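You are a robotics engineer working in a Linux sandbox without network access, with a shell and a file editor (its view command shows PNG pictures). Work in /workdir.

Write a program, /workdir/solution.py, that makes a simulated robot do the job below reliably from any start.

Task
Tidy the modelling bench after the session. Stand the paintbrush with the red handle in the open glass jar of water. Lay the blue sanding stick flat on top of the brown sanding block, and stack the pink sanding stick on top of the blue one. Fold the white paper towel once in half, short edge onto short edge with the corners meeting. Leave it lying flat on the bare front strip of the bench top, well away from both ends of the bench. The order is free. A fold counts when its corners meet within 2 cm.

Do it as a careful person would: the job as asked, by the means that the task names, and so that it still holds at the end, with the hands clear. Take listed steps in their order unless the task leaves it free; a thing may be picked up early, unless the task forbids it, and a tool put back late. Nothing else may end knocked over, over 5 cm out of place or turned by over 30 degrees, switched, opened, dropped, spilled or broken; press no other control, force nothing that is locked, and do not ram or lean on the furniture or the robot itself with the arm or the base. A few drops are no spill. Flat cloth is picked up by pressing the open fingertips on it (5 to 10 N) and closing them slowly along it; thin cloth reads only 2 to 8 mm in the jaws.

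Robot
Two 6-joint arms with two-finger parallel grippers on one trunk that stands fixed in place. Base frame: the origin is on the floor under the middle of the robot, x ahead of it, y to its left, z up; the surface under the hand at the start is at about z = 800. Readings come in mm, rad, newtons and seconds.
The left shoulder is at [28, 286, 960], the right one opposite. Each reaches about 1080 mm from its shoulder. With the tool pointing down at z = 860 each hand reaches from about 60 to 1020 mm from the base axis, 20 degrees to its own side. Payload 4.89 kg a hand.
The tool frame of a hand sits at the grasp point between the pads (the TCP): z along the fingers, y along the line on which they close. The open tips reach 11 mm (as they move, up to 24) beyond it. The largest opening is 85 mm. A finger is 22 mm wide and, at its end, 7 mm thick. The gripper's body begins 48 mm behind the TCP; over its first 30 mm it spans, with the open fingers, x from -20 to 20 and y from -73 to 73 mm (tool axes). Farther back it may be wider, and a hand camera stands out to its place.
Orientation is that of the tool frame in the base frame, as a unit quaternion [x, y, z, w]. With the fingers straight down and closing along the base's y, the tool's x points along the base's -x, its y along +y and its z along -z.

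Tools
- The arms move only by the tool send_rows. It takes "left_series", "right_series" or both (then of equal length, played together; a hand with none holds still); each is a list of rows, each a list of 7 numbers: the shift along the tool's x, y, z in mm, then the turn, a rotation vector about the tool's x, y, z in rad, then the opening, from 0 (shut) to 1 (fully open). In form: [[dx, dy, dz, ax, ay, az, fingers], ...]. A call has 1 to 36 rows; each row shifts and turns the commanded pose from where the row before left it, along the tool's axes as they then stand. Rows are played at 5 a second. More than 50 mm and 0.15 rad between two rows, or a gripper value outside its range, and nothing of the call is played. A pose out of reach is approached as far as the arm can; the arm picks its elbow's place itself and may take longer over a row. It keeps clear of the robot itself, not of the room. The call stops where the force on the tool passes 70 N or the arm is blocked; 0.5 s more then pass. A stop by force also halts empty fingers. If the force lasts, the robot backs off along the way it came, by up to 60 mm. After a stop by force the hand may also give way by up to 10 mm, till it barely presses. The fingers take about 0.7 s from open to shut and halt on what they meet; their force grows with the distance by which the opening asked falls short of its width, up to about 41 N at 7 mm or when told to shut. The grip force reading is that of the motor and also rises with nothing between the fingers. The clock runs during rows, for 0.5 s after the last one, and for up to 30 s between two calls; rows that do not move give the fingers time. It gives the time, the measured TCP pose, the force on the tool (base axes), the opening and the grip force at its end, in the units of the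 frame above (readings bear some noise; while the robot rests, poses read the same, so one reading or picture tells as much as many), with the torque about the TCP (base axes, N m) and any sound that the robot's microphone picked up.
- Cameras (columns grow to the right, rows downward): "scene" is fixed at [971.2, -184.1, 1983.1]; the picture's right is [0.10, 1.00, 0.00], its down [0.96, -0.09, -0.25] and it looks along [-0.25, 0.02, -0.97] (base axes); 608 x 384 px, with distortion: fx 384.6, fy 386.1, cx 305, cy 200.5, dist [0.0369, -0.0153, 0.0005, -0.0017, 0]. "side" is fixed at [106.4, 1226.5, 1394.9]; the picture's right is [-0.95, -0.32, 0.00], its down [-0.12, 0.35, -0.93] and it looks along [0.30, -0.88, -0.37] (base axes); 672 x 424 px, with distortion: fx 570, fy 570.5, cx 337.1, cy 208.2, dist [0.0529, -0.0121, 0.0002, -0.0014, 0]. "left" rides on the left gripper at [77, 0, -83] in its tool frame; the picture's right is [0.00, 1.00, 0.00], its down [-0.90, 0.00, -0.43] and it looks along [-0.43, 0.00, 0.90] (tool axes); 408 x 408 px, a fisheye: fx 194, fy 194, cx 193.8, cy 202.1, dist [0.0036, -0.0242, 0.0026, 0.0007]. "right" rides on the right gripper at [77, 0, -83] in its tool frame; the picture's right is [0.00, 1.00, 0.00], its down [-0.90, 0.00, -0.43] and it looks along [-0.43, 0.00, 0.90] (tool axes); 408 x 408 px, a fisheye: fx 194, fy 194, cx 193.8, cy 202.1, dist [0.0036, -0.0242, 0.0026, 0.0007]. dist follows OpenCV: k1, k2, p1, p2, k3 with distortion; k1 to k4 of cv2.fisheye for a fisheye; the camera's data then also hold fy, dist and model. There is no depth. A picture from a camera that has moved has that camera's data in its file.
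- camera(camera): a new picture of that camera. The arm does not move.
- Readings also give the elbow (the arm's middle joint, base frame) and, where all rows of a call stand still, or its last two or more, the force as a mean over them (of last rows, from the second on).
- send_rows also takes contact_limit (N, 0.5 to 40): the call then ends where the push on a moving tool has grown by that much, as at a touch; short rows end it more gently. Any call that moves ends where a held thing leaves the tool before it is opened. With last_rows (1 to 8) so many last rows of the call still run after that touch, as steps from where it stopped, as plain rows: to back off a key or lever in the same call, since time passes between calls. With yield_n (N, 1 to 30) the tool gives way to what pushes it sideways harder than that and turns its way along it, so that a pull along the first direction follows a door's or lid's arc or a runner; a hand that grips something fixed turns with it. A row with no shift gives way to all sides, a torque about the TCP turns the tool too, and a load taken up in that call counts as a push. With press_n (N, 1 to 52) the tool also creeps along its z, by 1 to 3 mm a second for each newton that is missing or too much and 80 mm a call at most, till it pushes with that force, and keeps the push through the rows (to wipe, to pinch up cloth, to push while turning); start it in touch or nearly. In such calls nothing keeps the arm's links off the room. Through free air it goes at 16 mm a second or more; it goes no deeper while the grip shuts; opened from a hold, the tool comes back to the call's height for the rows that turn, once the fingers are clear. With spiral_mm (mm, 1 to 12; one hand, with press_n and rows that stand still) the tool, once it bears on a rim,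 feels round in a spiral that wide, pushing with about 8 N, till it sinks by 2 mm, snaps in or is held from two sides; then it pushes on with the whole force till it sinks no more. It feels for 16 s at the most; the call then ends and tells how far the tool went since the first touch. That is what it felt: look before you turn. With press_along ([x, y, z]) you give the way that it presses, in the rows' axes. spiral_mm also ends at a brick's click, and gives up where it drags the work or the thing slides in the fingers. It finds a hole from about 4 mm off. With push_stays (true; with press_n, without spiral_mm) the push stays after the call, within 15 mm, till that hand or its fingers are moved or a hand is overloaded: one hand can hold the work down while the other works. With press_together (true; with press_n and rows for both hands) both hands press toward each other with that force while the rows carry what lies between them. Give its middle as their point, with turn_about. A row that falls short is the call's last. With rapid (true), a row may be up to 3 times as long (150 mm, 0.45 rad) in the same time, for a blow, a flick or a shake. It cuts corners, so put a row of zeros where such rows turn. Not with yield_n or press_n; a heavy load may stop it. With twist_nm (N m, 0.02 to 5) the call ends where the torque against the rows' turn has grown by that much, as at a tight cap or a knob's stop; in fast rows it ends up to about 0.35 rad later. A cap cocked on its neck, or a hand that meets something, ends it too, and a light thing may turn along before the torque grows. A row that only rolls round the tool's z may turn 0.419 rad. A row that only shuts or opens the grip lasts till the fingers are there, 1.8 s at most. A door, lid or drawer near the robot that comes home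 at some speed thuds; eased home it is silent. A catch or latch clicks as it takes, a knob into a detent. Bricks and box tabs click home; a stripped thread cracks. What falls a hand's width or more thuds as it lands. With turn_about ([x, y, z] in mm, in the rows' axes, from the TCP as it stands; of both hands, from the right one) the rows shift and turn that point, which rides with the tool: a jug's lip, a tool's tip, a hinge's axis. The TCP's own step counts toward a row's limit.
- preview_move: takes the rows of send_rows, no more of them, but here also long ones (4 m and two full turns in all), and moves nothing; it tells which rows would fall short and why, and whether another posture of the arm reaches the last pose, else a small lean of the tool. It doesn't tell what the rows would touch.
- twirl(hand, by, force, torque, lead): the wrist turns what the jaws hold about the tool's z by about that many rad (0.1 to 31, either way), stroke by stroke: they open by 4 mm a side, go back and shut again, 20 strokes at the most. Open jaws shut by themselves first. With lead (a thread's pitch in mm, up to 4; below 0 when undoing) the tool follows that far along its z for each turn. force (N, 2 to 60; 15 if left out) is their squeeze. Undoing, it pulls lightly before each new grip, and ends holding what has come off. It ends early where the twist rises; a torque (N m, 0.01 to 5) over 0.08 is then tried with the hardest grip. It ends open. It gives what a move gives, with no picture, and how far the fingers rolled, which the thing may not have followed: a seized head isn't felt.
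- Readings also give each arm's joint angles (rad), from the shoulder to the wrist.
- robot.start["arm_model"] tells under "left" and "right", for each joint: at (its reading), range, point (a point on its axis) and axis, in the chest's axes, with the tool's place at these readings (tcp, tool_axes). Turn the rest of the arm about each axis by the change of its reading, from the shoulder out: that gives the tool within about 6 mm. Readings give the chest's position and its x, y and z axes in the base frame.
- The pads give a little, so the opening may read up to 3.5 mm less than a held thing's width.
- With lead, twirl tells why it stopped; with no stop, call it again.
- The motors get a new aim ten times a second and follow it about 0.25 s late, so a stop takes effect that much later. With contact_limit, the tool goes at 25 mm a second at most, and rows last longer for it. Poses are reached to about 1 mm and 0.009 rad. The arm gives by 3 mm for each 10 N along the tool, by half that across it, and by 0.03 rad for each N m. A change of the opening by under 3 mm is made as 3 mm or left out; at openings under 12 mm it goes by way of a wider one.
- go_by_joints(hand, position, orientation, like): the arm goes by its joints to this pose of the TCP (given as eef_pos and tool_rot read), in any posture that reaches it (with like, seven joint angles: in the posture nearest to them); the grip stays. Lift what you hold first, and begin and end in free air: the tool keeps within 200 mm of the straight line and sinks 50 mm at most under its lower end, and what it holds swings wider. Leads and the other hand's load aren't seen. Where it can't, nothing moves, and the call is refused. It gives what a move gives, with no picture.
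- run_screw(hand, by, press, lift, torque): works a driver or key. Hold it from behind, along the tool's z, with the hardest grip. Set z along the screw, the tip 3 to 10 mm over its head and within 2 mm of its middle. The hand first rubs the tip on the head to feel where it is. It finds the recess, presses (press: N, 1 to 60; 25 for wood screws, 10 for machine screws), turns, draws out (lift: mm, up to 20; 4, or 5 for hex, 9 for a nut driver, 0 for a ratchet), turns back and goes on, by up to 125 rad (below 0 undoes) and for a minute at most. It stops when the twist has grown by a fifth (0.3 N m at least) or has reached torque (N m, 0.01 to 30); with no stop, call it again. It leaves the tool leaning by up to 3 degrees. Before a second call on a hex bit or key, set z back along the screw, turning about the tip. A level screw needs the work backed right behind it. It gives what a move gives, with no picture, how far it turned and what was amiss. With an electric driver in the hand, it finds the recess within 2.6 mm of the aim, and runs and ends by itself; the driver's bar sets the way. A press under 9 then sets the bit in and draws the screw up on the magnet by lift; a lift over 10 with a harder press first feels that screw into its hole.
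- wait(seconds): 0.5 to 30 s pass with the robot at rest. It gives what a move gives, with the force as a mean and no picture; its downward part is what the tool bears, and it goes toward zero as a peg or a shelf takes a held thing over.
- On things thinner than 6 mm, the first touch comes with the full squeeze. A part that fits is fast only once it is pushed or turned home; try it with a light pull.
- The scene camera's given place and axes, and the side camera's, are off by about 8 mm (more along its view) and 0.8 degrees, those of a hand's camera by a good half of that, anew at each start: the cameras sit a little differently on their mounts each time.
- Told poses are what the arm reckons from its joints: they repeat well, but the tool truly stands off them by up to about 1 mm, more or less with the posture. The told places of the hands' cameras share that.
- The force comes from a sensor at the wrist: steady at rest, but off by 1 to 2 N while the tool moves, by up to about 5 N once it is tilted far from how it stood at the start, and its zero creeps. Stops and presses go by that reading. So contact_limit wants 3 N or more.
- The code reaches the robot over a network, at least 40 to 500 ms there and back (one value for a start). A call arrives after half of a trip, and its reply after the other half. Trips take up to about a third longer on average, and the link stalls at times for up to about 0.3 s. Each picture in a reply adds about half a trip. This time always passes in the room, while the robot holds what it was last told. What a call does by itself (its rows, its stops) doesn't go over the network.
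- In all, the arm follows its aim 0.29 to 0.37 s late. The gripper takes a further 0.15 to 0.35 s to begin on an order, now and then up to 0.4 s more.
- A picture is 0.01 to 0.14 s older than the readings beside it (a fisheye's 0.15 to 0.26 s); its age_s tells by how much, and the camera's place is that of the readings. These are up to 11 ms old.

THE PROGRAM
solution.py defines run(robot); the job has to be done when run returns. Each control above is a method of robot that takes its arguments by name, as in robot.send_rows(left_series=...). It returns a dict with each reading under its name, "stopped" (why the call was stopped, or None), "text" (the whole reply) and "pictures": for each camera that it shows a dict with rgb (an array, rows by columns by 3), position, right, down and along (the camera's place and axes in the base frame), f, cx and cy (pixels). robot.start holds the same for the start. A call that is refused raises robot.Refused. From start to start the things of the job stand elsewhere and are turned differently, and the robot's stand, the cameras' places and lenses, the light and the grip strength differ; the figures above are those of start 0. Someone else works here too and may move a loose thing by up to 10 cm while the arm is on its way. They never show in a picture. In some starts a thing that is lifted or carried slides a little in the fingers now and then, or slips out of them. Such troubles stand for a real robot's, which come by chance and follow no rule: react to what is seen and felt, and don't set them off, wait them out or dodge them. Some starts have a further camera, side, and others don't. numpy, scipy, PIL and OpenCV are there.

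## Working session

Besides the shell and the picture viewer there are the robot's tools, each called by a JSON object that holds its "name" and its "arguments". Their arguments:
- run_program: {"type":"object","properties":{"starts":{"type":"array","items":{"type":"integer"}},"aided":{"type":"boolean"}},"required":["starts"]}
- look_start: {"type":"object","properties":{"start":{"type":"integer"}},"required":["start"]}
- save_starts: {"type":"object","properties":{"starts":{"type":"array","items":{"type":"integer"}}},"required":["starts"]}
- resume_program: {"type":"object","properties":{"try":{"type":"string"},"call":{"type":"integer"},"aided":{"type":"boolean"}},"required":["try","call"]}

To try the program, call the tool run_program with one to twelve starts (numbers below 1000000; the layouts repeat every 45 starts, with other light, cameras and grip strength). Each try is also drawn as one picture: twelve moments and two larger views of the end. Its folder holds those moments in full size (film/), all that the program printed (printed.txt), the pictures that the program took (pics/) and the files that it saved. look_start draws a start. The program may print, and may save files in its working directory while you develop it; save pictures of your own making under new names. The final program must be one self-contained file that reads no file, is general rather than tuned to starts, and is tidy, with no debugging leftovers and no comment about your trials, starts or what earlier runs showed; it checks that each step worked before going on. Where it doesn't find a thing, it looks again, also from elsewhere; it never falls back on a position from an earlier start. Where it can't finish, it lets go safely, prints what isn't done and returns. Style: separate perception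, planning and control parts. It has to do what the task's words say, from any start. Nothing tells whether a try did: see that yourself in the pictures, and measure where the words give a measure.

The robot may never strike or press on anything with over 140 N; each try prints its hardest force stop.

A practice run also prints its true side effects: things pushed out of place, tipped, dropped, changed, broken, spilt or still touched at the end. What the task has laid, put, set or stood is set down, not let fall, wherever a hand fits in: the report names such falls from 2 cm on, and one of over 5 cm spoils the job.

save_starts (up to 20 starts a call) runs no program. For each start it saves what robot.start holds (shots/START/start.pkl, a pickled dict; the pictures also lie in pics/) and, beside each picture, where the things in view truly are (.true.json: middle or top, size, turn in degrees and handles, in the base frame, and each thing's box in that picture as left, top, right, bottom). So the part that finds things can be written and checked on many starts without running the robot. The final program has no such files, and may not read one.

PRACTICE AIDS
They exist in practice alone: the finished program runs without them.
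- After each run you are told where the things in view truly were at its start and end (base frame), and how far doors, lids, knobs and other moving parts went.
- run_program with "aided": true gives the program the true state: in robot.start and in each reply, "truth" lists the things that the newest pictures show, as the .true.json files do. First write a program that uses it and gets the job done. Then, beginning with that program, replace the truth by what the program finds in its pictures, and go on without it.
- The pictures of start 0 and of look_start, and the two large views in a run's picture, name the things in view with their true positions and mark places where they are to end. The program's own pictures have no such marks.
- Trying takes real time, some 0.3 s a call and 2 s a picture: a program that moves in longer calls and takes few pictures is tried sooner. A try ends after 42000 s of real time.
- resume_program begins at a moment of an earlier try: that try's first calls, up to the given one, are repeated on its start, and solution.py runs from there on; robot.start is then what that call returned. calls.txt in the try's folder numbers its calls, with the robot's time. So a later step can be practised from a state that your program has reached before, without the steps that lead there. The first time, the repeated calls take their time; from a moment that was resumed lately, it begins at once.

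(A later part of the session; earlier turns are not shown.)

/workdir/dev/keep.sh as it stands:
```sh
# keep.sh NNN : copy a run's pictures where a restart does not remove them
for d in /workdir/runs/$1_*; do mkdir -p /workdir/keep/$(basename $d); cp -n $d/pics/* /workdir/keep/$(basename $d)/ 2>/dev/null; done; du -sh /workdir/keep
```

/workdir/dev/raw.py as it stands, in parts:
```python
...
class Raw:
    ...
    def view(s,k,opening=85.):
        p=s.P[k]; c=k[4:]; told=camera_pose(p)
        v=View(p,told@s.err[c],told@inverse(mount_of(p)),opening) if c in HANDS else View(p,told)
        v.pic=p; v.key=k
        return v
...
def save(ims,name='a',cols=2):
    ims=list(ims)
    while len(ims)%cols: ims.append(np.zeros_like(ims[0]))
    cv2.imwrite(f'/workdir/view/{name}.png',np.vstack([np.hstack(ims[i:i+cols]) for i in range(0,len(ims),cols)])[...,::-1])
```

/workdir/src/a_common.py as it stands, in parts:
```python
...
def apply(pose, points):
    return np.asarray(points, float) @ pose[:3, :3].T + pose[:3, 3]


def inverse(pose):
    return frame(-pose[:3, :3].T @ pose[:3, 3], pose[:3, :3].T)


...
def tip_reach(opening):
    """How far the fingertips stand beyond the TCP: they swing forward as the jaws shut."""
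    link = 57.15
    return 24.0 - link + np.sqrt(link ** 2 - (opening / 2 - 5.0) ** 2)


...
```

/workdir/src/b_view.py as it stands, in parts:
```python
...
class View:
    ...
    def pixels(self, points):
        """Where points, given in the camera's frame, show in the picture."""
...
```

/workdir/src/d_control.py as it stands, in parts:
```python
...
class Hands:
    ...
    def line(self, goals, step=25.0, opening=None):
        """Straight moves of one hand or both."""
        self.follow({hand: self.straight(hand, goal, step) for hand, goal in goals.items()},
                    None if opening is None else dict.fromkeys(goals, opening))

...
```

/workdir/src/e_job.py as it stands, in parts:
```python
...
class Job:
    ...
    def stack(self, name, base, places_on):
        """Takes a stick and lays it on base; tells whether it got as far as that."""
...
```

{"name": "run_program", "arguments": {"starts": [3015,3016,3017,3018,3020,3022,3025,3026,3027,3028,3029,3030]}}

```text
start 3015: the program ran to its end; ended at 313 s after 133 calls; force stops 0; side effects: none; picture: runs/025_start3015/film.png
truly, at the start (base frame, mm): wide brush middle [519.0, -399.0, 804.0], turned 165.0 degrees; rinse jar middle [661.0, -426.0, 837.0], turned -100.0 degrees; medium sanding stick middle [467.0, 245.0, 804.0], turned 129.0 degrees; coarse sanding block middle [967.0, -163.0, 817.0], turned -157.0 degrees; fine sanding stick middle [528.0, 447.0, 804.0], turned 157.0 degrees; paper towel middle [570.0, 0.0, 801.0], its own corners [[436.0, -86.0, 803.0], [714.0, -69.0, 804.0], [705.0, 86.0, 800.0], [426.0, 69.0, 803.0]], 100% lying open; bench front top [545.0, -50.0, 800.0], turned -90.0 degrees; twin booster model middle [803.0, 46.0,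 818.0], turned -126.0 degrees; unpainted model wing middle [750.0, 375.0, 802.0], turned -95.0 degrees
truly, at the end (base frame, mm): wide brush middle [686.0, -425.0, 883.0], turned -177.0 degrees; rinse jar middle [661.0, -426.0, 837.0], turned -100.0 degrees; medium sanding stick middle [967.0, -161.0, 836.0], turned -157.0 degrees; coarse sanding block middle [967.0, -163.0, 817.0], turned -157.0 degrees; fine sanding stick middle [967.0, -160.0, 844.0], turned 23.0 degrees; paper towel middle [565.0, -2.0, 801.0], its own corners [[502.0, -82.0, 804.0], [500.0, -79.0, 800.0], [498.0, 76.0, 800.0], [498.0, 72.0, 804.0]], 49% lying open; bench front top [545.0, -50.0, 800.0], turned -90.0 degrees; paint shaker plug middle [550.0, 803.0, 880.0], turned 0.0 degrees; vice screw bar middle [395.0, -840.0, 846.0], turned to 0.0 degrees (shut 0.0, open 200.0); vice jaw middle [482.0, -840.0, 850.0], slid to 0.0 (shut 0.0, open 80.0); paint shaker cord middle [666.0, 704.0, 807.0]; stirring stick middle [715.0, 470.0, 801.0], turned -87.0 degrees; reflector lamp plug middle [665.0, 803.0, 880.0], turned 0.0 degrees
truly, parts that move: black clamp handle turns from 0 (shut) to 40 (open) degrees: -0 at the start, -0 to -0 on the way, -0 at the end; booth fan switch turns from -13 (shut) to 13 (open) degrees: -13 at the start, -13 to -13 on the way, -13 at the end; booth light switch turns from -13 (shut) to 13 (open) degrees: -13 at the start, -13 to -13 on the way, -13 at the end; daylight lamp switch turns from -13 (shut) to 13 (open) degrees: 13 at the start, 13 to 13 on the way, 13 at the end; vice screw bar turns from 0 (shut) to 200 (open) degrees: 0 at the start, 0 to 0 on the way, 0 at the end; vice jaw slides from 0 (shut) to 80 (open) mm: 0 at the start, 0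 to 0 on the way, 0 at the end; shaker switch turns from -13 (shut) to 13 (open) degrees: -13 at the start, -13 to -13 on the way, -13 at the end
The bench is tidy.

start 3016: the program ran to its end; ended at 256 s after 113 calls; force stops 0; side effects: none; picture: runs/025_start3016/film.png
truly, at the start (base frame, mm): wide brush middle [714.0, -342.0, 804.0], turned 94.0 degrees; rinse jar middle [583.0, -463.0, 837.0], turned -12.0 degrees; medium sanding stick middle [500.0, 365.0, 804.0], turned -145.0 degrees; coarse sanding block middle [893.0, -247.0, 817.0], turned 168.0 degrees; fine sanding stick middle [665.0, 289.0, 804.0], turned -149.0 degrees; paper towel middle [620.0, -50.0, 801.0], its own corners [[486.0, -136.0, 803.0], [764.0, -119.0, 804.0], [755.0, 36.0, 800.0], [476.0, 19.0, 803.0]], 100% lying open; bench front top [595.0, -100.0, 800.0], turned -90.0 degrees; display base middle [830.0, -375.0, 810.0], turned -90.0 degrees; round brush middle [851.0, -494.0, 804.0], turned 4.0 degrees; fine brush middle [860.0, -527.0, 804.0], turned 7.0 degrees; booth fan switch middle [853.0, -586.0, 831.0], turned to -13.0 degrees (shut -13.0, open 13.0); booth light switch middle [853.0, -614.0, 831.0], turned to -13.0 degrees (shut -13.0, open 13.0)
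truly, at the end (base frame, mm): wide brush middle [608.0, -466.0, 883.0], turned 176.0 degrees; rinse jar middle [583.0, -463.0, 837.0], turned -12.0 degrees; medium sanding stick middle [892.0, -247.0, 836.0], turned 168.0 degrees; coarse sanding block middle [893.0, -247.0, 817.0], turned 168.0 degrees; fine sanding stick middle [890.0, -246.0, 844.0], turned 168.0 degrees; paper towel middle [605.0, 1.0, 801.0], its own corners [[545.0, -82.0, 804.0], [541.0, -76.0, 800.0], [540.0, 79.0, 800.0], [535.0, 73.0, 804.0]], 47% lying open; bench front top [595.0, -100.0, 800.0], turned -90.0 degrees; paint shaker plug middle [600.0, 753.0, 880.0], turned 0.0 degrees; reflector lamp plug middle [715.0, 753.0, 880.0], turned 0.0 degrees; paint shaker cord middle [716.0, 654.0, 807.0]; vice screw bar middle [445.0, -890.0, 846.0], turned to 0.0 degrees (shut 0.0, open 200.0)
truly, parts that move: booth fan switch turns from -13 (shut) to 13 (open) degrees: -13 at the start, -13 to -13 on the way, -13 at the end; booth light switch turns from -13 (shut) to 13 (open) degrees: -13 at the start, -13 to -13 on the way, -13 at the end; black clamp handle turns from 0 (shut) to 40 (open) degrees: -0 at the start, -0 to -0 on the way, -0 at the end; shaker switch turns from -13 (shut) to 13 (open) degrees: -13 at the start, -13 to -13 on the way, -13 at the end; vice jaw slides from 0 (shut) to 80 (open) mm: 0 at the start, 0 to 0 on the way, 0 at the end; vice screw bar turns from 0 (shut) to 200 (open) degrees: 0 at the start, 0 to 0 on the way, 0 at the end
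The bench is tidy.

start 3017: the program ran to its end; ended at 383 s after 178 calls; force stops 0; side effects: none; picture: runs/025_start3017/film.png
truly, at the start (base frame, mm): wide brush middle [471.0, -525.0, 804.0], turned 105.0 degrees; rinse jar middle [505.0, -261.0, 837.0], turned 9.0 degrees; medium sanding stick middle [540.0, 305.0, 804.0], turned -174.0 degrees; coarse sanding block middle [769.0, -172.0, 817.0], turned -15.0 degrees; fine sanding stick middle [336.0, 405.0, 804.0], turned 120.0 degrees; paper towel middle [470.0, -50.0, 801.0], its own corners [[336.0, -136.0, 803.0], [614.0, -119.0, 804.0], [605.0, 36.0, 800.0], [326.0, 19.0, 803.0]], 100% lying open; bench front top [445.0, -100.0, 800.0], turned -90.0 degrees; booth fan switch middle [703.0, -586.0, 831.0], turned to -13.0 degrees (shut -13.0, open 13.0); round brush middle [701.0, -494.0, 804.0], turned 4.0 degrees; fine brush middle [710.0, -527.0, 804.0], turned 7.0 degrees; display base middle [680.0, -375.0, 810.0], turned -90.0 degrees; thinner cap middle [985.0, -455.0, 918.0], turned -80.0 degrees; thinner bottle middle [985.0, -455.0, 861.0], turned -80.0 degrees; cement brush cap middle [975.0, -375.0, 831.0], turned -98.0 degrees
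truly, at the end (base frame, mm): wide brush middle [529.0, -270.0, 883.0], turned 157.0 degrees; rinse jar middle [505.0, -261.0, 837.0], turned 9.0 degrees; medium sanding stick middle [767.0, -175.0, 836.0], turned -19.0 degrees; coarse sanding block middle [767.0, -175.0, 817.0], turned -18.0 degrees; fine sanding stick middle [766.0, -174.0, 844.0], turned -19.0 degrees; paper towel middle [465.0, -51.0, 801.0], its own corners [[403.0, -131.0, 804.0], [398.0, -126.0, 800.0], [401.0, 29.0, 800.0], [399.0, 24.0, 804.0]], 48% lying open; bench front top [445.0, -100.0, 800.0], turned -90.0 degrees; paint shaker cord middle [566.0, 654.0, 807.0]; stirring stick middle [615.0, 420.0, 801.0], turned -87.0 degrees; shaker switch middle [698.0, 516.0, 832.0], turned to -13.0 degrees (shut -13.0, open 13.0); reflector lamp cord middle [608.0, 709.0, 809.0]; coarse sanding stick middle [675.0, 470.0, 804.0], turned -93.0 degrees; round brush middle [701.0, -494.0, 804.0], turned 4.0 degrees; fine brush middle [710.0, -527.0, 804.0], turned 7.0 degrees; unpainted model wing middle [650.0, 325.0, 802.0], turned -95.0 degrees; display base middle [680.0, -375.0, 810.0], turned -90.0 degrees
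truly, parts that move: booth fan switch turns from -13 (shut) to 13 (open) degrees: -13 at the start, -13 to -13 on the way, -13 at the end; black clamp handle turns from 0 (shut) to 40 (open) degrees: -0 at the start, -0 to -0 on the way, -0 at the end; shaker switch turns from -13 (shut) to 13 (open) degrees: -13 at the start, -13 to -13 on the way, -13 at the end; shaker jar holder turns from -50 (shut) to 50 (open) degrees: 0 at the start, 0 to 0 on the way, 0 at the end; vice jaw slides from 0 (shut) to 80 (open) mm: 0 at the start, 0 to 0 on the way, 0 at the end; booth light switch turns from -13 (shut) to 13 (open) degrees: -13 at the start, -13 to -13 on the way, -13 at the end
Setback: stopped in row 30 (right hand): the held thing left the tool; the commanded pose is now the measured one
Setback: a finger came down on something
Setback: a finger came down on something
Setback: a finger came down on something
Setback: a finger came down on something
The bench is tidy.

start 3018: the program ran to its end; ended at 245 s after 112 calls; force stops 0; side effects: none; picture: runs/025_start3018/film.png
truly, at the start (base frame, mm): wide brush middle [598.0, -204.0, 804.0], turned 162.0 degrees; rinse jar middle [513.0, -385.0, 837.0], turned -35.0 degrees; medium sanding stick middle [485.0, 434.0, 804.0], turned 5.0 degrees; coarse sanding block middle [793.0, -195.0, 817.0], turned -35.0 degrees; fine sanding stick middle [533.0, 282.0, 804.0], turned -61.0 degrees; paper towel middle [570.0, 0.0, 801.0], its own corners [[436.0, -86.0, 803.0], [714.0, -69.0, 804.0], [705.0, 86.0, 800.0], [426.0, 69.0, 803.0]], 100% lying open; bench front top [545.0, -50.0, 800.0], turned -90.0 degrees; twin booster model middle [803.0, 46.0, 818.0], turned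 -126.0 degrees; unpainted model wing middle [750.0, 375.0, 802.0], turned -95.0 degrees; black clamp handle middle [825.0, 305.0, 807.0], turned to -0.0 degrees (shut 0.0, open 40.0)
truly, at the end (base frame, mm): wide brush middle [533.0, -401.0, 883.0], turned 140.0 degrees; rinse jar middle [513.0, -385.0, 837.0], turned -35.0 degrees; medium sanding stick middle [792.0, -196.0, 836.0], turned 130.0 degrees; coarse sanding block middle [793.0, -195.0, 817.0], turned -35.0 degrees; fine sanding stick middle [792.0, -197.0, 844.0], turned -50.0 degrees; paper towel middle [567.0, 0.0, 801.0], its own corners [[505.0, -82.0, 804.0], [501.0, -75.0, 800.0], [503.0, 80.0, 800.0], [499.0, 73.0, 804.0]], 48% lying open; bench front top [545.0, -50.0, 800.0], turned -90.0 degrees; vice screw bar middle [395.0, -840.0, 846.0], turned to 0.0 degrees (shut 0.0, open 200.0); vice jaw middle [482.0, -840.0, 850.0], slid to 0.0 (shut 0.0, open 80.0); paint shaker cord middle [666.0, 704.0, 807.0]; stirring stick middle [715.0, 470.0, 801.0], turned -87.0 degrees
truly, parts that move: black clamp handle turns from 0 (shut) to 40 (open) degrees: -0 at the start, -0 to -0 on the way, -0 at the end; booth fan switch turns from -13 (shut) to 13 (open) degrees: -13 at the start, -13 to -13 on the way, -13 at the end; booth light switch turns from -13 (shut) to 13 (open) degrees: -13 at the start, -13 to -13 on the way, -13 at the end; vice screw bar turns from 0 (shut) to 200 (open) degrees: 0 at the start, 0 to 0 on the way, 0 at the end; vice jaw slides from 0 (shut) to 80 (open) mm: 0 at the start, 0 to 0 on the way, 0 at the end; shaker switch turns from -13 (shut) to 13 (open) degrees: -13 at the start, -13 to -13 on the way, -13 at the end
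The bench is tidy.

start 3020: the program ran to its end; ended at 281 s after 113 calls; force stops 0; side effects: none; picture: runs/025_start3020/film.png
truly, at the start (base frame, mm): wide brush middle [530.0, -399.0, 804.0], turned 87.0 degrees; rinse jar middle [672.0, -233.0, 837.0], turned 89.0 degrees; medium sanding stick middle [693.0, 284.0, 804.0], turned -95.0 degrees; coarse sanding block middle [885.0, -154.0, 817.0], turned -148.0 degrees; fine sanding stick middle [650.0, 179.0, 804.0], turned -7.0 degrees; paper towel middle [620.0, 0.0, 801.0], its own corners [[486.0, -86.0, 803.0], [764.0, -69.0, 804.0], [755.0, 86.0, 800.0], [476.0, 68.0, 803.0]], 100% lying open; bench front top [595.0, -50.0, 800.0], turned -90.0 degrees; twin booster model middle [853.0, 46.0, 818.0], turned -126.0 degrees; unpainted model wing middle [800.0, 375.0, 802.0], turned -95.0 degrees
truly, at the end (base frame, mm): wide brush middle [696.0, -226.0, 883.0], turned -162.0 degrees; rinse jar middle [672.0, -233.0, 837.0], turned 89.0 degrees; medium sanding stick middle [884.0, -156.0, 836.0], turned -148.0 degrees; coarse sanding block middle [885.0, -154.0, 817.0], turned -148.0 degrees; fine sanding stick middle [883.0, -157.0, 844.0], turned 32.0 degrees; paper towel middle [605.0, 1.0, 801.0], its own corners [[547.0, -80.0, 804.0], [538.0, -75.0, 800.0], [540.0, 80.0, 800.0], [540.0, 75.0, 804.0]], 47% lying open; bench front top [595.0, -50.0, 800.0], turned -90.0 degrees; paint shaker plug middle [600.0, 803.0, 880.0], turned 0.0 degrees; vice screw bar middle [445.0, -840.0, 846.0], turned to 0.0 degrees (shut 0.0, open 200.0); vice jaw middle [532.0, -840.0, 850.0], slid to 0.0 (shut 0.0, open 80.0)
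truly, parts that move: black clamp handle turns from 0 (shut) to 40 (open) degrees: -0 at the start, -0 to -0 on the way, -0 at the end; booth fan switch turns from -13 (shut) to 13 (open) degrees: -13 at the start, -13 to -13 on the way, -13 at the end; booth light switch turns from -13 (shut) to 13 (open) degrees: -13 at the start, -13 to -13 on the way, -13 at the end; vice jaw slides from 0 (shut) to 80 (open) mm: 0 at the start, 0 to 0 on the way, 0 at the end; vice screw bar turns from 0 (shut) to 200 (open) degrees: 0 at the start, 0 to 0 on the way, 0 at the end
The bench is tidy.

start 3022: the program ran to its end; ended at 303 s after 130 calls; force stops 0; side effects: none; picture: runs/025_start3022/film.png
truly, at the start (base frame, mm): wide brush middle [599.0, -482.0, 804.0], turned -82.0 degrees; rinse jar middle [483.0, -426.0, 837.0], turned -35.0 degrees; medium sanding stick middle [673.0, 298.0, 804.0], turned -79.0 degrees; coarse sanding block middle [856.0, -205.0, 817.0], turned 145.0 degrees; fine sanding stick middle [584.0, 454.0, 804.0], turned 171.0 degrees; paper towel middle [570.0, -50.0, 801.0], its own corners [[436.0, -136.0, 803.0], [714.0, -119.0, 804.0], [705.0, 36.0, 800.0], [426.0, 19.0, 803.0]], 100% lying open; bench front top [545.0, -100.0, 800.0], turned -90.0 degrees; display base middle [780.0, -375.0, 810.0], turned -90.0 degrees; round brush middle [801.0, -494.0, 804.0], turned 4.0 degrees; fine brush middle [810.0, -527.0, 804.0], turned 7.0 degrees; booth fan switch middle [803.0, -586.0, 831.0], turned to -13.0 degrees (shut -13.0, open 13.0); booth light switch middle [803.0, -614.0, 831.0], turned to -13.0 degrees (shut -13.0, open 13.0); unpainted model wing middle [750.0, 325.0, 802.0], turned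 -95.0 degrees; twin booster model middle [803.0, -4.0, 818.0], turned -126.0 degrees; black clamp handle middle [825.0, 255.0, 807.0], turned to -0.0 degrees (shut 0.0, open 40.0)
truly, at the end (base frame, mm): wide brush middle [501.0, -444.0, 883.0], turned 134.0 degrees; rinse jar middle [483.0, -426.0, 837.0], turned -35.0 degrees; medium sanding stick middle [856.0, -206.0, 836.0], turned 145.0 degrees; coarse sanding block middle [856.0, -205.0, 817.0], turned 145.0 degrees; fine sanding stick middle [857.0, -207.0, 844.0], turned -34.0 degrees; paper towel middle [568.0, -52.0, 802.0], its own corners [[508.0, -135.0, 804.0], [504.0, -128.0, 800.0], [504.0, 27.0, 800.0], [498.0, 20.0, 804.0]], 47% lying open; bench front top [545.0, -100.0, 800.0], turned -90.0 degrees; paint shaker plug middle [550.0, 753.0, 880.0], turned 0.0 degrees; reflector lamp plug middle [665.0, 753.0, 880.0], turned 0.0 degrees; paint shaker cord middle [666.0, 654.0, 807.0]; stirring stick middle [715.0, 420.0, 801.0], turned -87.0 degrees; vice screw bar middle [395.0, -890.0, 846.0], turned to 0.0 degrees (shut 0.0, open 200.0); vice jaw middle [482.0, -890.0, 850.0], slid to 0.0 (shut 0.0, open 80.0); reflector lamp cord middle [708.0, 709.0, 809.0]
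truly, parts that move: booth fan switch turns from -13 (shut) to 13 (open) degrees: -13 at the start, -13 to -13 on the way, -13 at the end; booth light switch turns from -13 (shut) to 13 (open) degrees: -13 at the start, -13 to -13 on the way, -13 at the end; black clamp handle turns from 0 (shut) to 40 (open) degrees: -0 at the start, -0 to -0 on the way, -0 at the end; shaker switch turns from -13 (shut) to 13 (open) degrees: -13 at the start, -13 to -13 on the way, -13 at the end; vice screw bar turns from 0 (shut) to 200 (open) degrees: 0 at the start, 0 to 0 on the way, 0 at the end; vice jaw slides from 0 (shut) to 80 (open) mm: 0 at the start, 0 to 0 on the way, 0 at the end
The bench is tidy.

start 3025: the program ran to its end; ended at 293 s after 114 calls; force stops 0; side effects: none; picture: runs/025_start3025/film.png
truly, at the start (base frame, mm): wide brush middle [314.0, -467.0, 804.0], turned 69.0 degrees; rinse jar middle [500.0, -469.0, 837.0], turned 67.0 degrees; medium sanding stick middle [368.0, 419.0, 804.0], turned -178.0 degrees; coarse sanding block middle [634.0, -185.0, 817.0], turned 90.0 degrees; fine sanding stick middle [376.0, 326.0, 804.0], turned 38.0 degrees; paper towel middle [420.0, 0.0, 801.0], its own corners [[286.0, -86.0, 803.0], [564.0, -69.0, 804.0], [555.0, 86.0, 800.0], [276.0, 69.0, 803.0]], 100% lying open; bench front top [395.0, -50.0, 800.0], turned -90.0 degrees; display base middle [630.0, -325.0, 810.0], turned -90.0 degrees; round brush middle [651.0, -444.0, 804.0], turned 4.0 degrees; fine brush middle [660.0, -477.0, 804.0], turned 7.0 degrees; twin booster model middle [653.0, 46.0, 818.0], turned -126.0 degrees; booth fan switch middle [654.0, -536.0, 831.0], turned to -13.0 degrees (shut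 -13.0, open 13.0); booth light switch middle [654.0, -564.0, 831.0], turned to -13.0 degrees (shut -13.0, open 13.0); curled sandpaper middle [710.0, 23.0, 804.0], its own corners [[710.0, 52.0, 802.0], [684.0, 12.0, 802.0], [711.0, -6.0, 802.0], [737.0, 35.0, 802.0]], 100% lying open; cutting mat middle [722.0, 1.0, 801.0], turned -90.0 degrees
truly, at the end (base frame, mm): wide brush middle [521.0, -482.0, 883.0], turned 152.0 degrees; rinse jar middle [500.0, -469.0, 837.0], turned 67.0 degrees; medium sanding stick middle [634.0, -185.0, 836.0], turned -90.0 degrees; coarse sanding block middle [634.0, -185.0, 817.0], turned 90.0 degrees; fine sanding stick middle [634.0, -186.0, 844.0], turned 90.0 degrees; paper towel middle [416.0, 0.0, 801.0], its own corners [[355.0, -81.0, 803.0], [352.0, -78.0, 800.0], [349.0, 77.0, 800.0], [349.0, 74.0, 804.0]], 49% lying open; bench front top [395.0, -50.0, 800.0], turned -90.0 degrees; stirring stick middle [565.0, 470.0, 801.0], turned -87.0 degrees; paint shaker plug middle [400.0, 803.0, 880.0], turned 0.0 degrees; paint shaker cord middle [516.0, 704.0, 807.0]; shaker switch middle [648.0, 566.0, 832.0], turned to -13.0 degrees (shut -13.0, open 13.0); coarse sanding stick middle [625.0, 520.0, 804.0], turned -93.0 degrees; booth fan switch middle [654.0, -536.0, 831.0], turned to -13.0 degrees (shut -13.0, open 13.0); booth light switch middle [654.0, -564.0, 831.0], turned to -13.0 degrees (shut -13.0, open 13.0); reflector lamp plug middle [515.0, 803.0, 880.0], turned 0.0 degrees; unpainted model wing middle [600.0, 375.0, 802.0], turned -95.0 degrees
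truly, parts that move: booth fan switch turns from -13 (shut) to 13 (open) degrees: -13 at the start, -13 to -13 on the way, -13 at the end; booth light switch turns from -13 (shut) to 13 (open) degrees: -13 at the start, -13 to -13 on the way, -13 at the end; black clamp handle turns from 0 (shut) to 40 (open) degrees: -0 at the start, -0 to -0 on the way, -0 at the end; shaker switch turns from -13 (shut) to 13 (open) degrees: -13 at the start, -13 to -13 on the way, -13 at the end; vice jaw slides from 0 (shut) to 80 (open) mm: 0 at the start, 0 to 0 on the way, 0 at the end; vice screw bar turns from 0 (shut) to 200 (open) degrees: 0 at the start, 0 to 0 on the way, 0 at the end
The bench is tidy.

start 3026: the program ran to its end; ended at 355 s after 134 calls; force stops 0; side effects: none; picture: runs/025_start3026/film.png
truly, at the start (base frame, mm): wide brush middle [542.0, -291.0, 804.0], turned -82.0 degrees; rinse jar middle [558.0, -535.0, 837.0], turned -148.0 degrees; medium sanding stick middle [677.0, 229.0, 804.0], turned 86.0 degrees; coarse sanding block middle [1039.0, -203.0, 817.0], turned 127.0 degrees; fine sanding stick middle [502.0, 463.0, 804.0], turned 62.0 degrees; paper towel middle [620.0, -50.0, 801.0], its own corners [[486.0, -136.0, 803.0], [764.0, -119.0, 804.0], [755.0, 36.0, 800.0], [476.0, 19.0, 803.0]], 100% lying open; bench front top [595.0, -100.0, 800.0], turned -90.0 degrees; display base middle [830.0, -375.0, 810.0], turned -90.0 degrees; round brush middle [851.0, -494.0, 804.0], turned 4.0 degrees; booth fan switch middle [854.0, -586.0, 831.0], turned to -13.0 degrees (shut -13.0, open 13.0); fine brush middle [860.0, -527.0, 804.0], turned 7.0 degrees
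truly, at the end (base frame, mm): wide brush middle [583.0, -542.0, 883.0], turned 164.0 degrees; rinse jar middle [558.0, -535.0, 837.0], turned -148.0 degrees; medium sanding stick middle [1038.0, -203.0, 836.0], turned 22.0 degrees; coarse sanding block middle [1040.0, -203.0, 817.0], turned 127.0 degrees; fine sanding stick middle [1038.0, -203.0, 844.0], turned 23.0 degrees; paper towel middle [606.0, 0.0, 801.0], its own corners [[543.0, -79.0, 804.0], [542.0, -78.0, 800.0], [541.0, 77.0, 800.0], [541.0, 76.0, 804.0]], 46% lying open; bench front top [595.0, -100.0, 800.0], turned -90.0 degrees; paint shaker plug middle [600.0, 753.0, 880.0], turned 0.0 degrees; reflector lamp plug middle [715.0, 753.0, 880.0], turned 0.0 degrees; paint shaker cord middle [716.0, 654.0, 807.0]; vice screw bar middle [445.0, -890.0, 846.0], turned to 0.0 degrees (shut 0.0, open 200.0)
truly, parts that move: booth fan switch turns from -13 (shut) to 13 (open) degrees: -13 at the start, -13 to -13 on the way, -13 at the end; black clamp handle turns from 0 (shut) to 40 (open) degrees: -0 at the start, -0 to -0 on the way, -0 at the end; booth light switch turns from -13 (shut) to 13 (open) degrees: -13 at the start, -13 to -13 on the way, -13 at the end; daylight lamp switch turns from -13 (shut) to 13 (open) degrees: 13 at the start, 13 to 13 on the way, 13 at the end; vice jaw slides from 0 (shut) to 80 (open) mm: 0 at the start, 0 to 0 on the way, 0 at the end; vice screw bar turns from 0 (shut) to 200 (open) degrees: 0 at the start, 0 to 0 on the way, 0 at the end
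The bench is tidy.

start 3027: the program ran to its end; ended at 231 s after 111 calls; force stops 0; side effects: none; picture: runs/025_start3027/film.png
truly, at the start (base frame, mm): wide brush middle [501.0, -287.0, 804.0], turned -140.0 degrees; rinse jar middle [407.0, -447.0, 837.0], turned 24.0 degrees; medium sanding stick middle [557.0, 248.0, 804.0], turned 53.0 degrees; coarse sanding block middle [748.0, -135.0, 817.0], turned 21.0 degrees; fine sanding stick middle [406.0, 371.0, 804.0], turned 147.0 degrees; paper towel middle [520.0, 0.0, 801.0], its own corners [[386.0, -86.0, 803.0], [664.0, -69.0, 804.0], [655.0, 86.0, 800.0], [376.0, 69.0, 803.0]], 100% lying open; bench front top [495.0, -50.0, 800.0], turned -90.0 degrees; booth fan switch middle [754.0, -536.0, 831.0], turned to -13.0 degrees (shut -13.0, open 13.0); round brush middle [751.0, -444.0, 804.0], turned 4.0 degrees; fine brush middle [760.0, -477.0, 804.0], turned 7.0 degrees; booth light switch middle [754.0, -564.0, 831.0], turned to -13.0 degrees (shut -13.0, open 13.0); display base middle [730.0, -325.0, 810.0], turned -90.0 degrees; thinner cap middle [1035.0, -405.0, 918.0], turned -80.0 degrees; thinner bottle middle [1035.0, -405.0, 861.0], turned -80.0 degrees; cement brush cap middle [1025.0, -325.0, 831.0], turned -98.0 degrees
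truly, at the end (base frame, mm): wide brush middle [418.0, -424.0, 883.0], turned -116.0 degrees; rinse jar middle [407.0, -447.0, 837.0], turned 24.0 degrees; medium sanding stick middle [747.0, -135.0, 836.0], turned 21.0 degrees; coarse sanding block middle [748.0, -135.0, 817.0], turned 21.0 degrees; fine sanding stick middle [747.0, -135.0, 844.0], turned -159.0 degrees; paper towel middle [518.0, -1.0, 802.0], its own corners [[458.0, -82.0, 804.0], [455.0, -80.0, 800.0], [450.0, 75.0, 800.0], [449.0, 72.0, 804.0]], 47% lying open; bench front top [495.0, -50.0, 800.0], turned -90.0 degrees; paint shaker plug middle [500.0, 803.0, 880.0], turned 0.0 degrees; stirring stick middle [665.0, 470.0, 801.0], turned -87.0 degrees; paint shaker cord middle [616.0, 704.0, 807.0]; vice jaw middle [432.0, -840.0, 850.0], slid to 0.0 (shut 0.0, open 80.0); vice screw bar middle [345.0, -840.0, 846.0], turned to 0.0 degrees (shut 0.0, open 200.0); reflector lamp plug middle [615.0, 803.0, 880.0], turned 0.0 degrees; coarse sanding stick middle [725.0, 520.0, 804.0], turned -93.0 degrees; unpainted model wing middle [700.0, 375.0, 802.0], turned -95.0 degrees; booth fan switch middle [754.0, -536.0, 831.0], turned to -13.0 degrees (shut -13.0, open 13.0)
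truly, parts that move: booth fan switch turns from -13 (shut) to 13 (open) degrees: -13 at the start, -13 to -13 on the way, -13 at the end; booth light switch turns from -13 (shut) to 13 (open) degrees: -13 at the start, -13 to -13 on the way, -13 at the end; black clamp handle turns from 0 (shut) to 40 (open) degrees: -0 at the start, -0 to -0 on the way, -0 at the end; shaker switch turns from -13 (shut) to 13 (open) degrees: -13 at the start, -13 to -13 on the way, -13 at the end; vice jaw slides from 0 (shut) to 80 (open) mm: 0 at the start, 0 to 0 on the way, 0 at the end; vice screw bar turns from 0 (shut) to 200 (open) degrees: 0 at the start, 0 to 0 on the way, 0 at the end
The bench is tidy.

start 3028: the program ran to its end; ended at 333 s after 130 calls; force stops 0; side effects: none; picture: runs/025_start3028/film.png
truly, at the start (base frame, mm): wide brush middle [443.0, -489.0, 804.0], turned 78.0 degrees; rinse jar middle [520.0, -420.0, 837.0], turned -177.0 degrees; medium sanding stick middle [538.0, 506.0, 804.0], turned 82.0 degrees; coarse sanding block middle [873.0, -152.0, 817.0], turned 46.0 degrees; fine sanding stick middle [454.0, 288.0, 804.0], turned 100.0 degrees; paper towel middle [570.0, 0.0, 801.0], its own corners [[436.0, -86.0, 803.0], [714.0, -69.0, 804.0], [705.0, 86.0, 800.0], [426.0, 69.0, 803.0]], 100% lying open; bench front top [545.0, -50.0, 800.0], turned -90.0 degrees; display base middle [780.0, -325.0, 810.0], turned -90.0 degrees; round brush middle [801.0, -444.0, 804.0], turned 4.0 degrees; booth fan switch middle [804.0, -536.0, 831.0], turned to -13.0 degrees (shut -13.0, open 13.0); fine brush middle [810.0, -477.0, 804.0], turned 7.0 degrees
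truly, at the end (base frame, mm): wide brush middle [538.0, -438.0, 883.0], turned 135.0 degrees; rinse jar middle [520.0, -420.0, 837.0], turned -177.0 degrees; medium sanding stick middle [873.0, -152.0, 836.0], turned 46.0 degrees; coarse sanding block middle [873.0, -152.0, 817.0], turned 46.0 degrees; fine sanding stick middle [872.0, -153.0, 844.0], turned 46.0 degrees; paper towel middle [567.0, -1.0, 801.0], its own corners [[504.0, -82.0, 804.0], [502.0, -78.0, 800.0], [502.0, 77.0, 800.0], [499.0, 73.0, 804.0]], 48% lying open; bench front top [545.0, -50.0, 800.0], turned -90.0 degrees; paint shaker plug middle [550.0, 803.0, 880.0], turned 0.0 degrees; vice screw bar middle [395.0, -840.0, 846.0], turned to 0.0 degrees (shut 0.0, open 200.0); vice jaw middle [482.0, -840.0, 850.0], slid to 0.0 (shut 0.0, open 80.0); paint shaker cord middle [666.0, 704.0, 807.0]; stirring stick middle [715.0, 470.0, 801.0], turned -87.0 degrees; reflector lamp plug middle [665.0, 803.0, 880.0], turned 0.0 degrees
truly, parts that move: booth fan switch turns from -13 (shut) to 13 (open) degrees: -13 at the start, -13 to -13 on the way, -13 at the end; black clamp handle turns from 0 (shut) to 40 (open) degrees: -0 at the start, -0 to -0 on the way, -0 at the end; vice screw bar turns from 0 (shut) to 200 (open) degrees: 0 at the start, 0 to 0 on the way, 0 at the end; vice jaw slides from 0 (shut) to 80 (open) mm: 0 at the start, 0 to 0 on the way, 0 at the end; shaker switch turns from -13 (shut) to 13 (open) degrees: -13 at the start, -13 to -13 on the way, -13 at the end; booth light switch turns from -13 (shut) to 13 (open) degrees: -13 at the start, -13 to -13 on the way, -13 at the end
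The bench is tidy.

start 3029: the program ran to its end; ended at 298 s after 132 calls; force stops 0; side effects: none; picture: runs/025_start3029/film.png
truly, at the start (base frame, mm): wide brush middle [472.0, -249.0, 804.0], turned -129.0 degrees; rinse jar middle [612.0, -235.0, 837.0], turned 33.0 degrees; medium sanding stick middle [633.0, 300.0, 804.0], turned 135.0 degrees; coarse sanding block middle [886.0, -177.0, 817.0], turned -140.0 degrees; fine sanding stick middle [465.0, 373.0, 804.0], turned 19.0 degrees; paper towel middle [570.0, 0.0, 801.0], its own corners [[436.0, -86.0, 803.0], [714.0, -69.0, 804.0], [705.0, 86.0, 800.0], [426.0, 69.0, 803.0]], 100% lying open; bench front top [545.0, -50.0, 800.0], turned -90.0 degrees; display base middle [780.0, -325.0, 810.0], turned -90.0 degrees; round brush middle [801.0, -444.0, 804.0], turned 4.0 degrees; booth fan switch middle [804.0, -536.0, 831.0], turned to -13.0 degrees (shut -13.0, open 13.0); fine brush middle [810.0, -477.0, 804.0], turned 7.0 degrees; booth light switch middle [804.0, -564.0, 831.0], turned to -13.0 degrees (shut -13.0, open 13.0); twin booster model middle [803.0, 47.0, 818.0], turned -126.0 degrees; unpainted model wing middle [750.0, 375.0, 802.0], turned -95.0 degrees
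truly, at the end (base frame, mm): wide brush middle [636.0, -227.0, 883.0], turned -162.0 degrees; rinse jar middle [612.0, -235.0, 837.0], turned 33.0 degrees; medium sanding stick middle [887.0, -176.0, 836.0], turned 41.0 degrees; coarse sanding block middle [886.0, -177.0, 817.0], turned -140.0 degrees; fine sanding stick middle [886.0, -175.0, 844.0], turned 41.0 degrees; paper towel middle [565.0, -2.0, 801.0], its own corners [[504.0, -83.0, 804.0], [499.0, -78.0, 800.0], [500.0, 77.0, 800.0], [499.0, 72.0, 804.0]], 49% lying open; bench front top [545.0, -50.0, 800.0], turned -90.0 degrees; vice screw bar middle [395.0, -840.0, 846.0], turned to 0.0 degrees (shut 0.0, open 200.0); vice jaw middle [482.0, -840.0, 850.0], slid to 0.0 (shut 0.0, open 80.0); stirring stick middle [715.0, 470.0, 801.0], turned -87.0 degrees
truly, parts that move: booth fan switch turns from -13 (shut) to 13 (open) degrees: -13 at the start, -13 to -13 on the way, -13 at the end; booth light switch turns from -13 (shut) to 13 (open) degrees: -13 at the start, -13 to -13 on the way, -13 at the end; black clamp handle turns from 0 (shut) to 40 (open) degrees: -0 at the start, -0 to -0 on the way, -0 at the end; vice screw bar turns from 0 (shut) to 200 (open) degrees: 0 at the start, 0 to 0 on the way, 0 at the end; vice jaw slides from 0 (shut) to 80 (open) mm: 0 at the start, 0 to 0 on the way, 0 at the end; shaker switch turns from -13 (shut) to 13 (open) degrees: -13 at the start, -13 to -13 on the way, -13 at the end
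The bench is tidy.

start 3030: the program ran to its end; ended at 359 s after 151 calls; force stops 0; side effects: none; picture: runs/025_start3030/film.png
truly, at the start (base frame, mm): wide brush middle [560.0, -278.0, 804.0], turned 76.0 degrees; rinse jar middle [683.0, -198.0, 837.0], turned -32.0 degrees; medium sanding stick middle [566.0, 364.0, 804.0], turned 131.0 degrees; coarse sanding block middle [1022.0, -150.0, 817.0], turned -146.0 degrees; fine sanding stick middle [660.0, 174.0, 804.0], turned -6.0 degrees; paper towel middle [620.0, 0.0, 801.0], its own corners [[486.0, -86.0, 803.0], [764.0, -69.0, 804.0], [755.0, 86.0, 800.0], [476.0, 69.0, 803.0]], 100% lying open; bench front top [595.0, -50.0, 800.0], turned -90.0 degrees; display base middle [830.0, -325.0, 810.0], turned -90.0 degrees; round brush middle [851.0, -444.0, 804.0], turned 4.0 degrees; fine brush middle [860.0, -477.0, 804.0], turned 7.0 degrees; booth fan switch middle [854.0, -536.0, 831.0], turned to -13.0 degrees (shut -13.0, open 13.0); booth light switch middle [854.0, -564.0, 831.0], turned to -13.0 degrees (shut -13.0, open 13.0)
truly, at the end (base frame, mm): wide brush middle [707.0, -190.0, 883.0], turned -161.0 degrees; rinse jar middle [683.0, -198.0, 837.0], turned -32.0 degrees; medium sanding stick middle [1022.0, -148.0, 836.0], turned -146.0 degrees; coarse sanding block middle [1023.0, -150.0, 817.0], turned -147.0 degrees; fine sanding stick middle [1021.0, -146.0, 844.0], turned 34.0 degrees; paper towel middle [600.0, -1.0, 802.0], its own corners [[539.0, -82.0, 804.0], [535.0, -78.0, 800.0], [534.0, 77.0, 800.0], [533.0, 73.0, 804.0]], 47% lying open; bench front top [595.0, -50.0, 800.0], turned -90.0 degrees; paint shaker plug middle [600.0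, 803.0, 880.0], turned 0.0 degrees; vice screw bar middle [445.0, -840.0, 846.0], turned to 0.0 degrees (shut 0.0, open 200.0); vice jaw middle [532.0, -840.0, 850.0], slid to 0.0 (shut 0.0, open 80.0)
truly, parts that move: booth fan switch turns from -13 (shut) to 13 (open) degrees: -13 at the start, -13 to -13 on the way, -13 at the end; booth light switch turns from -13 (shut) to 13 (open) degrees: -13 at the start, -13 to -13 on the way, -13 at the end; black clamp handle turns from 0 (shut) to 40 (open) degrees: -0 at the start, -0 to -0 on the way, -0 at the end; vice screw bar turns from 0 (shut) to 200 (open) degrees: 0 at the start, 0 to 0 on the way, 0 at the end; vice jaw slides from 0 (shut) to 80 (open) mm: 0 at the start, 0 to 0 on the way, 0 at the end; shaker switch turns from -13 (shut) to 13 (open) degrees: -13 at the start, -13 to -13 on the way, -13 at the end; daylight lamp switch turns from -13 (shut) to 13 (open) degrees: 13 at the start, 13 to 13 on the way, 13 at the end
Setback: stopped in row 28 (right hand): the held thing left the tool; the commanded pose is now the measured one
The bench is tidy.
```

```bash
cd /workdir; sh dev/keep.sh 025
cd dev; cat >> raw.py <<'E'
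def listing(R,a=0,b=999):
    print(' '.join(f"{k[:3]}{k[4].upper()}{','.join(str(int(x)) for x in p['position'])}" for k,p in R.P.items() if a<=int(k[:3])<=b))
def sheet(R,keys,cols=4,size=400,name='a'):
    ims=[]
    for k in keys:
        k=next(x for x in R.P if x.startswith(f'{k:03d}')); im=np.ascontiguousarray(cv2.resize(R.P[k]['rgb'],(size,size))); cv2.putText(im,k,(2,16),0,.55,(255,255,0),1); ims.append(im)
    save(ims,name,cols)
E
python - <<'E'
from raw import *
R=Raw('025_start3017'); listing(R,15,135)
E
```

```text
734M	/workdir/keep
015L389,279,1156 016R392,-431,1155 021R616,312,982 023R615,312,927 031R615,312,938 039R765,-176,1052 041R765,-67,1053 044R746,-100,982 046R746,-100,931 054R746,-143,1053 056R825,-99,1092 059R746,-100,981 061R746,-98,930 068R728,-181,1076 071R767,-68,1054 073R746,-99,981 075R746,-99,930 083R766,-177,1053 085R766,-68,1052 087R730,-95,971 090R731,-96,919 097R746,-143,1053 099R869,-136,1076 102R746,-99,982 104R745,-100,927 111R745,-99,939 113R747,-103,998 115R696,-151,967 121R696,-151,1012 123R310,439,1001 125R314,440,948 132R313,439,959 135R785,-138,1022
```

```bash
cd /workdir/dev; python - <<'E'
from raw import *
R=Raw('025_start3017'); sheet(R,[31,39,44,46,54,61,75,90,99,104,111,121])
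E
```

```text
(no output)
```

View /workdir/view/a.png

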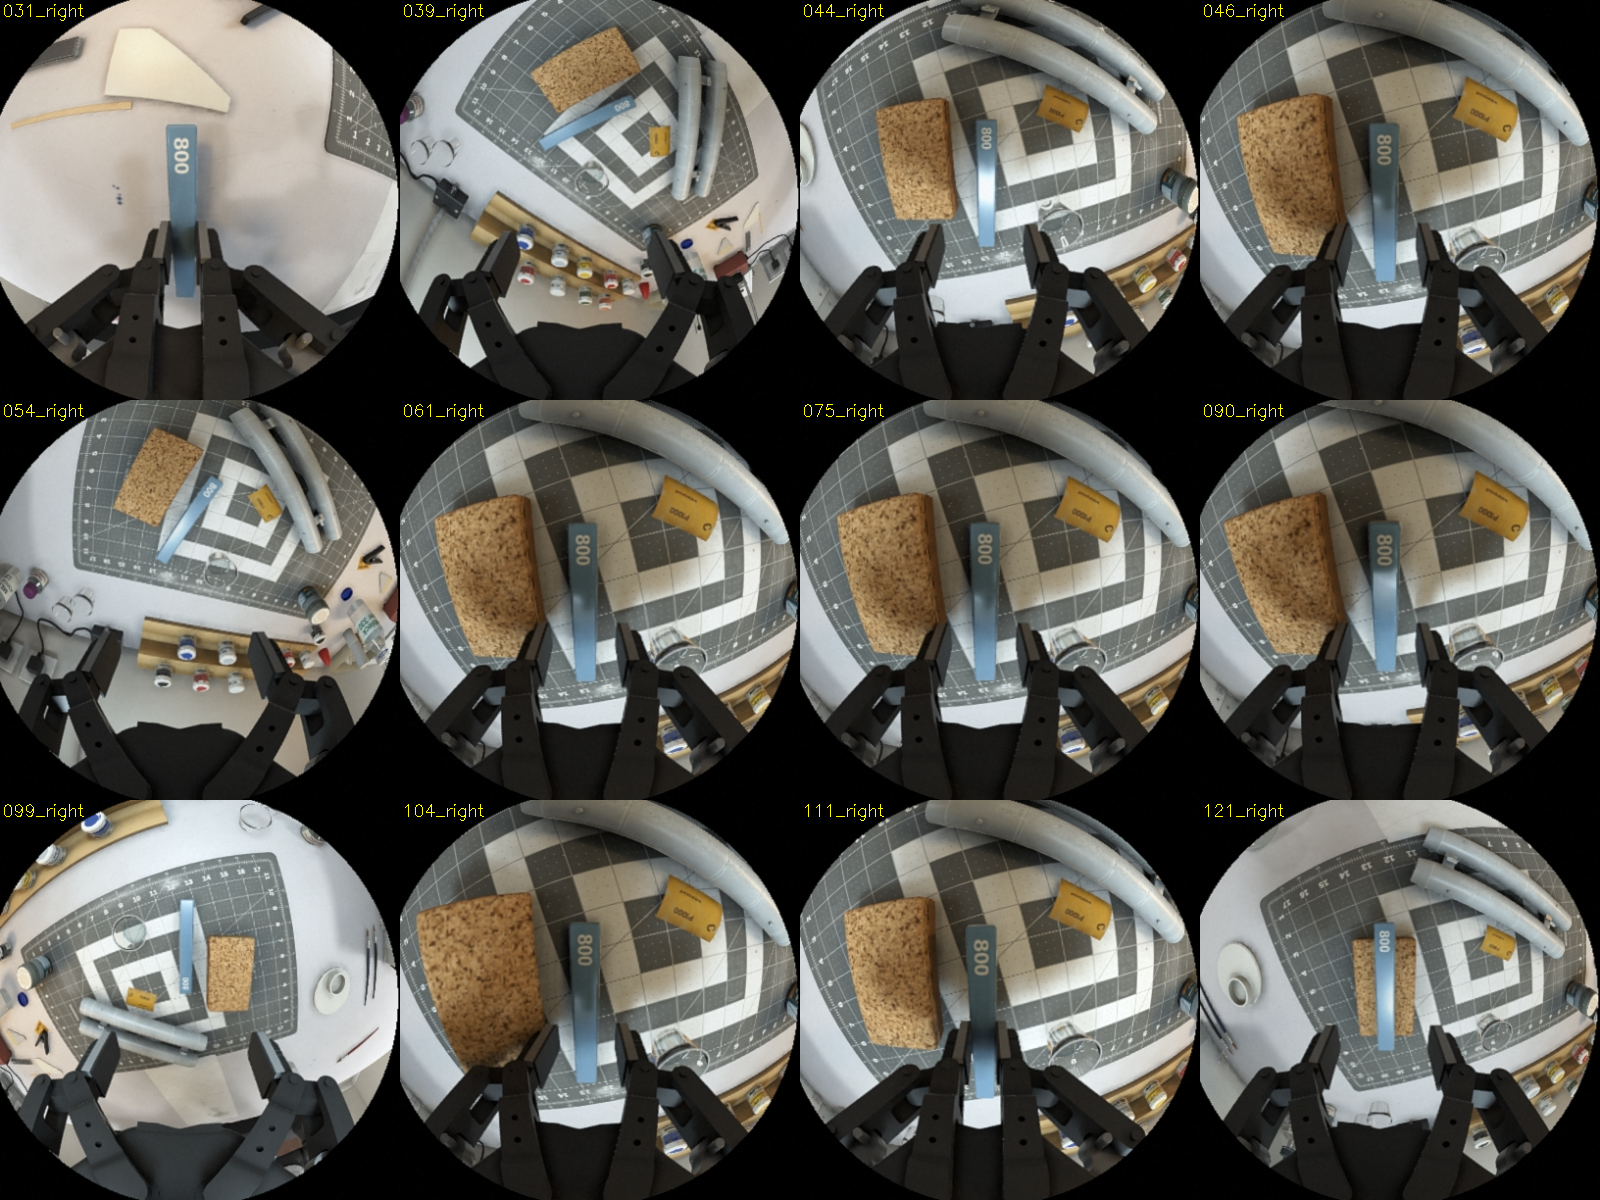

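```bash
cd /workdir/dev; grep -n "def spheres" -A32 ../src/c_kin.py | head -70; grep -n "^def gripper\|^[A-Z_]* = " ../src/c_kin.py; python - <<'E'
from raw import *
R=Raw('025_start3030'); listing(R,15,100)
R=Raw('025_start3017'); v=R.view('125_right',44)
# back-project the picture on the plane x=11 of the tool
Y,Z=np.meshgrid(np.arange(-90,90,.25),np.arange(30,-70,-.25)); P=np.stack([0*Y+11,Y,Z],-1)
im=cv2.remap(np.uint8(255*(v.pic['rgb']/255.)**.6),v.pixels(apply(inverse(v.pose)@v.tool,P)),None,cv2.INTER_CUBIC)
im=cv2.resize(im,None,fx=2,fy=2)
for y in range(-80,81,10): cv2.line(im,((y+90)*8,0),((y+90)*8,799),(0,255,0),1); cv2.putText(im,str(y),((y+90)*8+2,12),0,.4,(255,0,0))
for z in range(-60,30,10): cv2.line(im,(0,(30-z)*8),(1439,(30-z)*8),(0,255,0),1); cv2.putText(im,str(z),(2,(30-z)*8-2),0,.4,(255,0,0))
save([im],cols=1); print(tip_reach(44))
E
```

```text
64:    def spheres(self, poses, opening):
65-        """Spheres (pose, sphere, xyz and radius) that cover hand and wrist, the forearm, and the rest."""
66-        outward, elbow, wrist2, wrist3 = self.solve(poses)[2]
67-
68-        def chain(start, end, radii):
69-            centres = start[:, None] + (end - start)[:, None] * np.linspace(0, 1, len(radii))[:, None]
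70-            return np.dstack([centres, np.broadcast_to(radii, centres.shape[:2])])
71-
72-        base = np.broadcast_to(self.base, elbow.shape)
73-        hand = [placed_spheres(poses, hand_spheres(opening)), chain(wrist3, wrist2, (55, 55))]
74-        forearm = [chain(wrist2 + outward / 2, wrist2 + outward, (46, 60)),
75-                   chain(wrist2 + outward, elbow, (46, 46, 46, 46, 50, 68))]
76-        rest = [chain(base - UP * 140, base, (72, 64, 66)), chain(base - outward, elbow - outward, (72, 55, 52, 52, 55, 72))]
77-        return [np.concatenate(part, 1) for part in (hand, forearm, rest)]
78-
79-    def swing(self, start, goal):
80-        """A path from start to goal with all joints turning evenly."""
81-        first, last = self.solve(np.array([start, goal]))[0]
82-        return np.array([self.tool_frame(first + (last - first) * share) for share in PATH_SHARES])
83-
84-
85-def hand_spheres(opening):
86-    """Spheres (x, y, z, radius) in the tool's frame that cover fingers, body and camera."""
87-    half, tip = opening / 2, tip_reach(opening)
88-    knuckle = 48 + opening / 8
89-    spheres = [(0, 0, -70, 32), (0, 0, -100, 42), (0, 0, -140, 42), (0, 0, -190, 46), (0, 0, -275, 45),
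90-               (85, 0, -92, 27), (55, 0, -112, 18)]
91-    for side in (-1, 1):
92-        spheres += [(x, side * (half + 4), tip - depth, 7) for x in (-6, 6) for depth in (7, 20)]
93-        spheres += [(0, side * (half + 8), tip - 36, 15), (0, side * (half + 20), tip - 52, 18),
94-                    (0, side * (half + 20 + knuckle) / 2, -48, 19), (0, side * knuckle, -68, 19)]
95-    return np.array(spheres, float)
96-
5:PATH_SHARES = np.linspace(0, 1, 41)
6:ROW_TURN = 0.135
015L540,332,1156 016R540,-378,1154 021L613,304,983 023L615,305,928 031L614,305,938 034L517,289,932 040L516,289,978 045R614,290,1010 047R614,290,954 054R615,291,964 062R609,-142,1076 064R632,-55,1076 067R655,-105,1009 069R654,-105,954 076R652,-105,965 080R972,-103,1022 082R1035,-137,992 089R1036,-136,1040 093R666,171,1009 095R665,174,954
21.41301402965199
```

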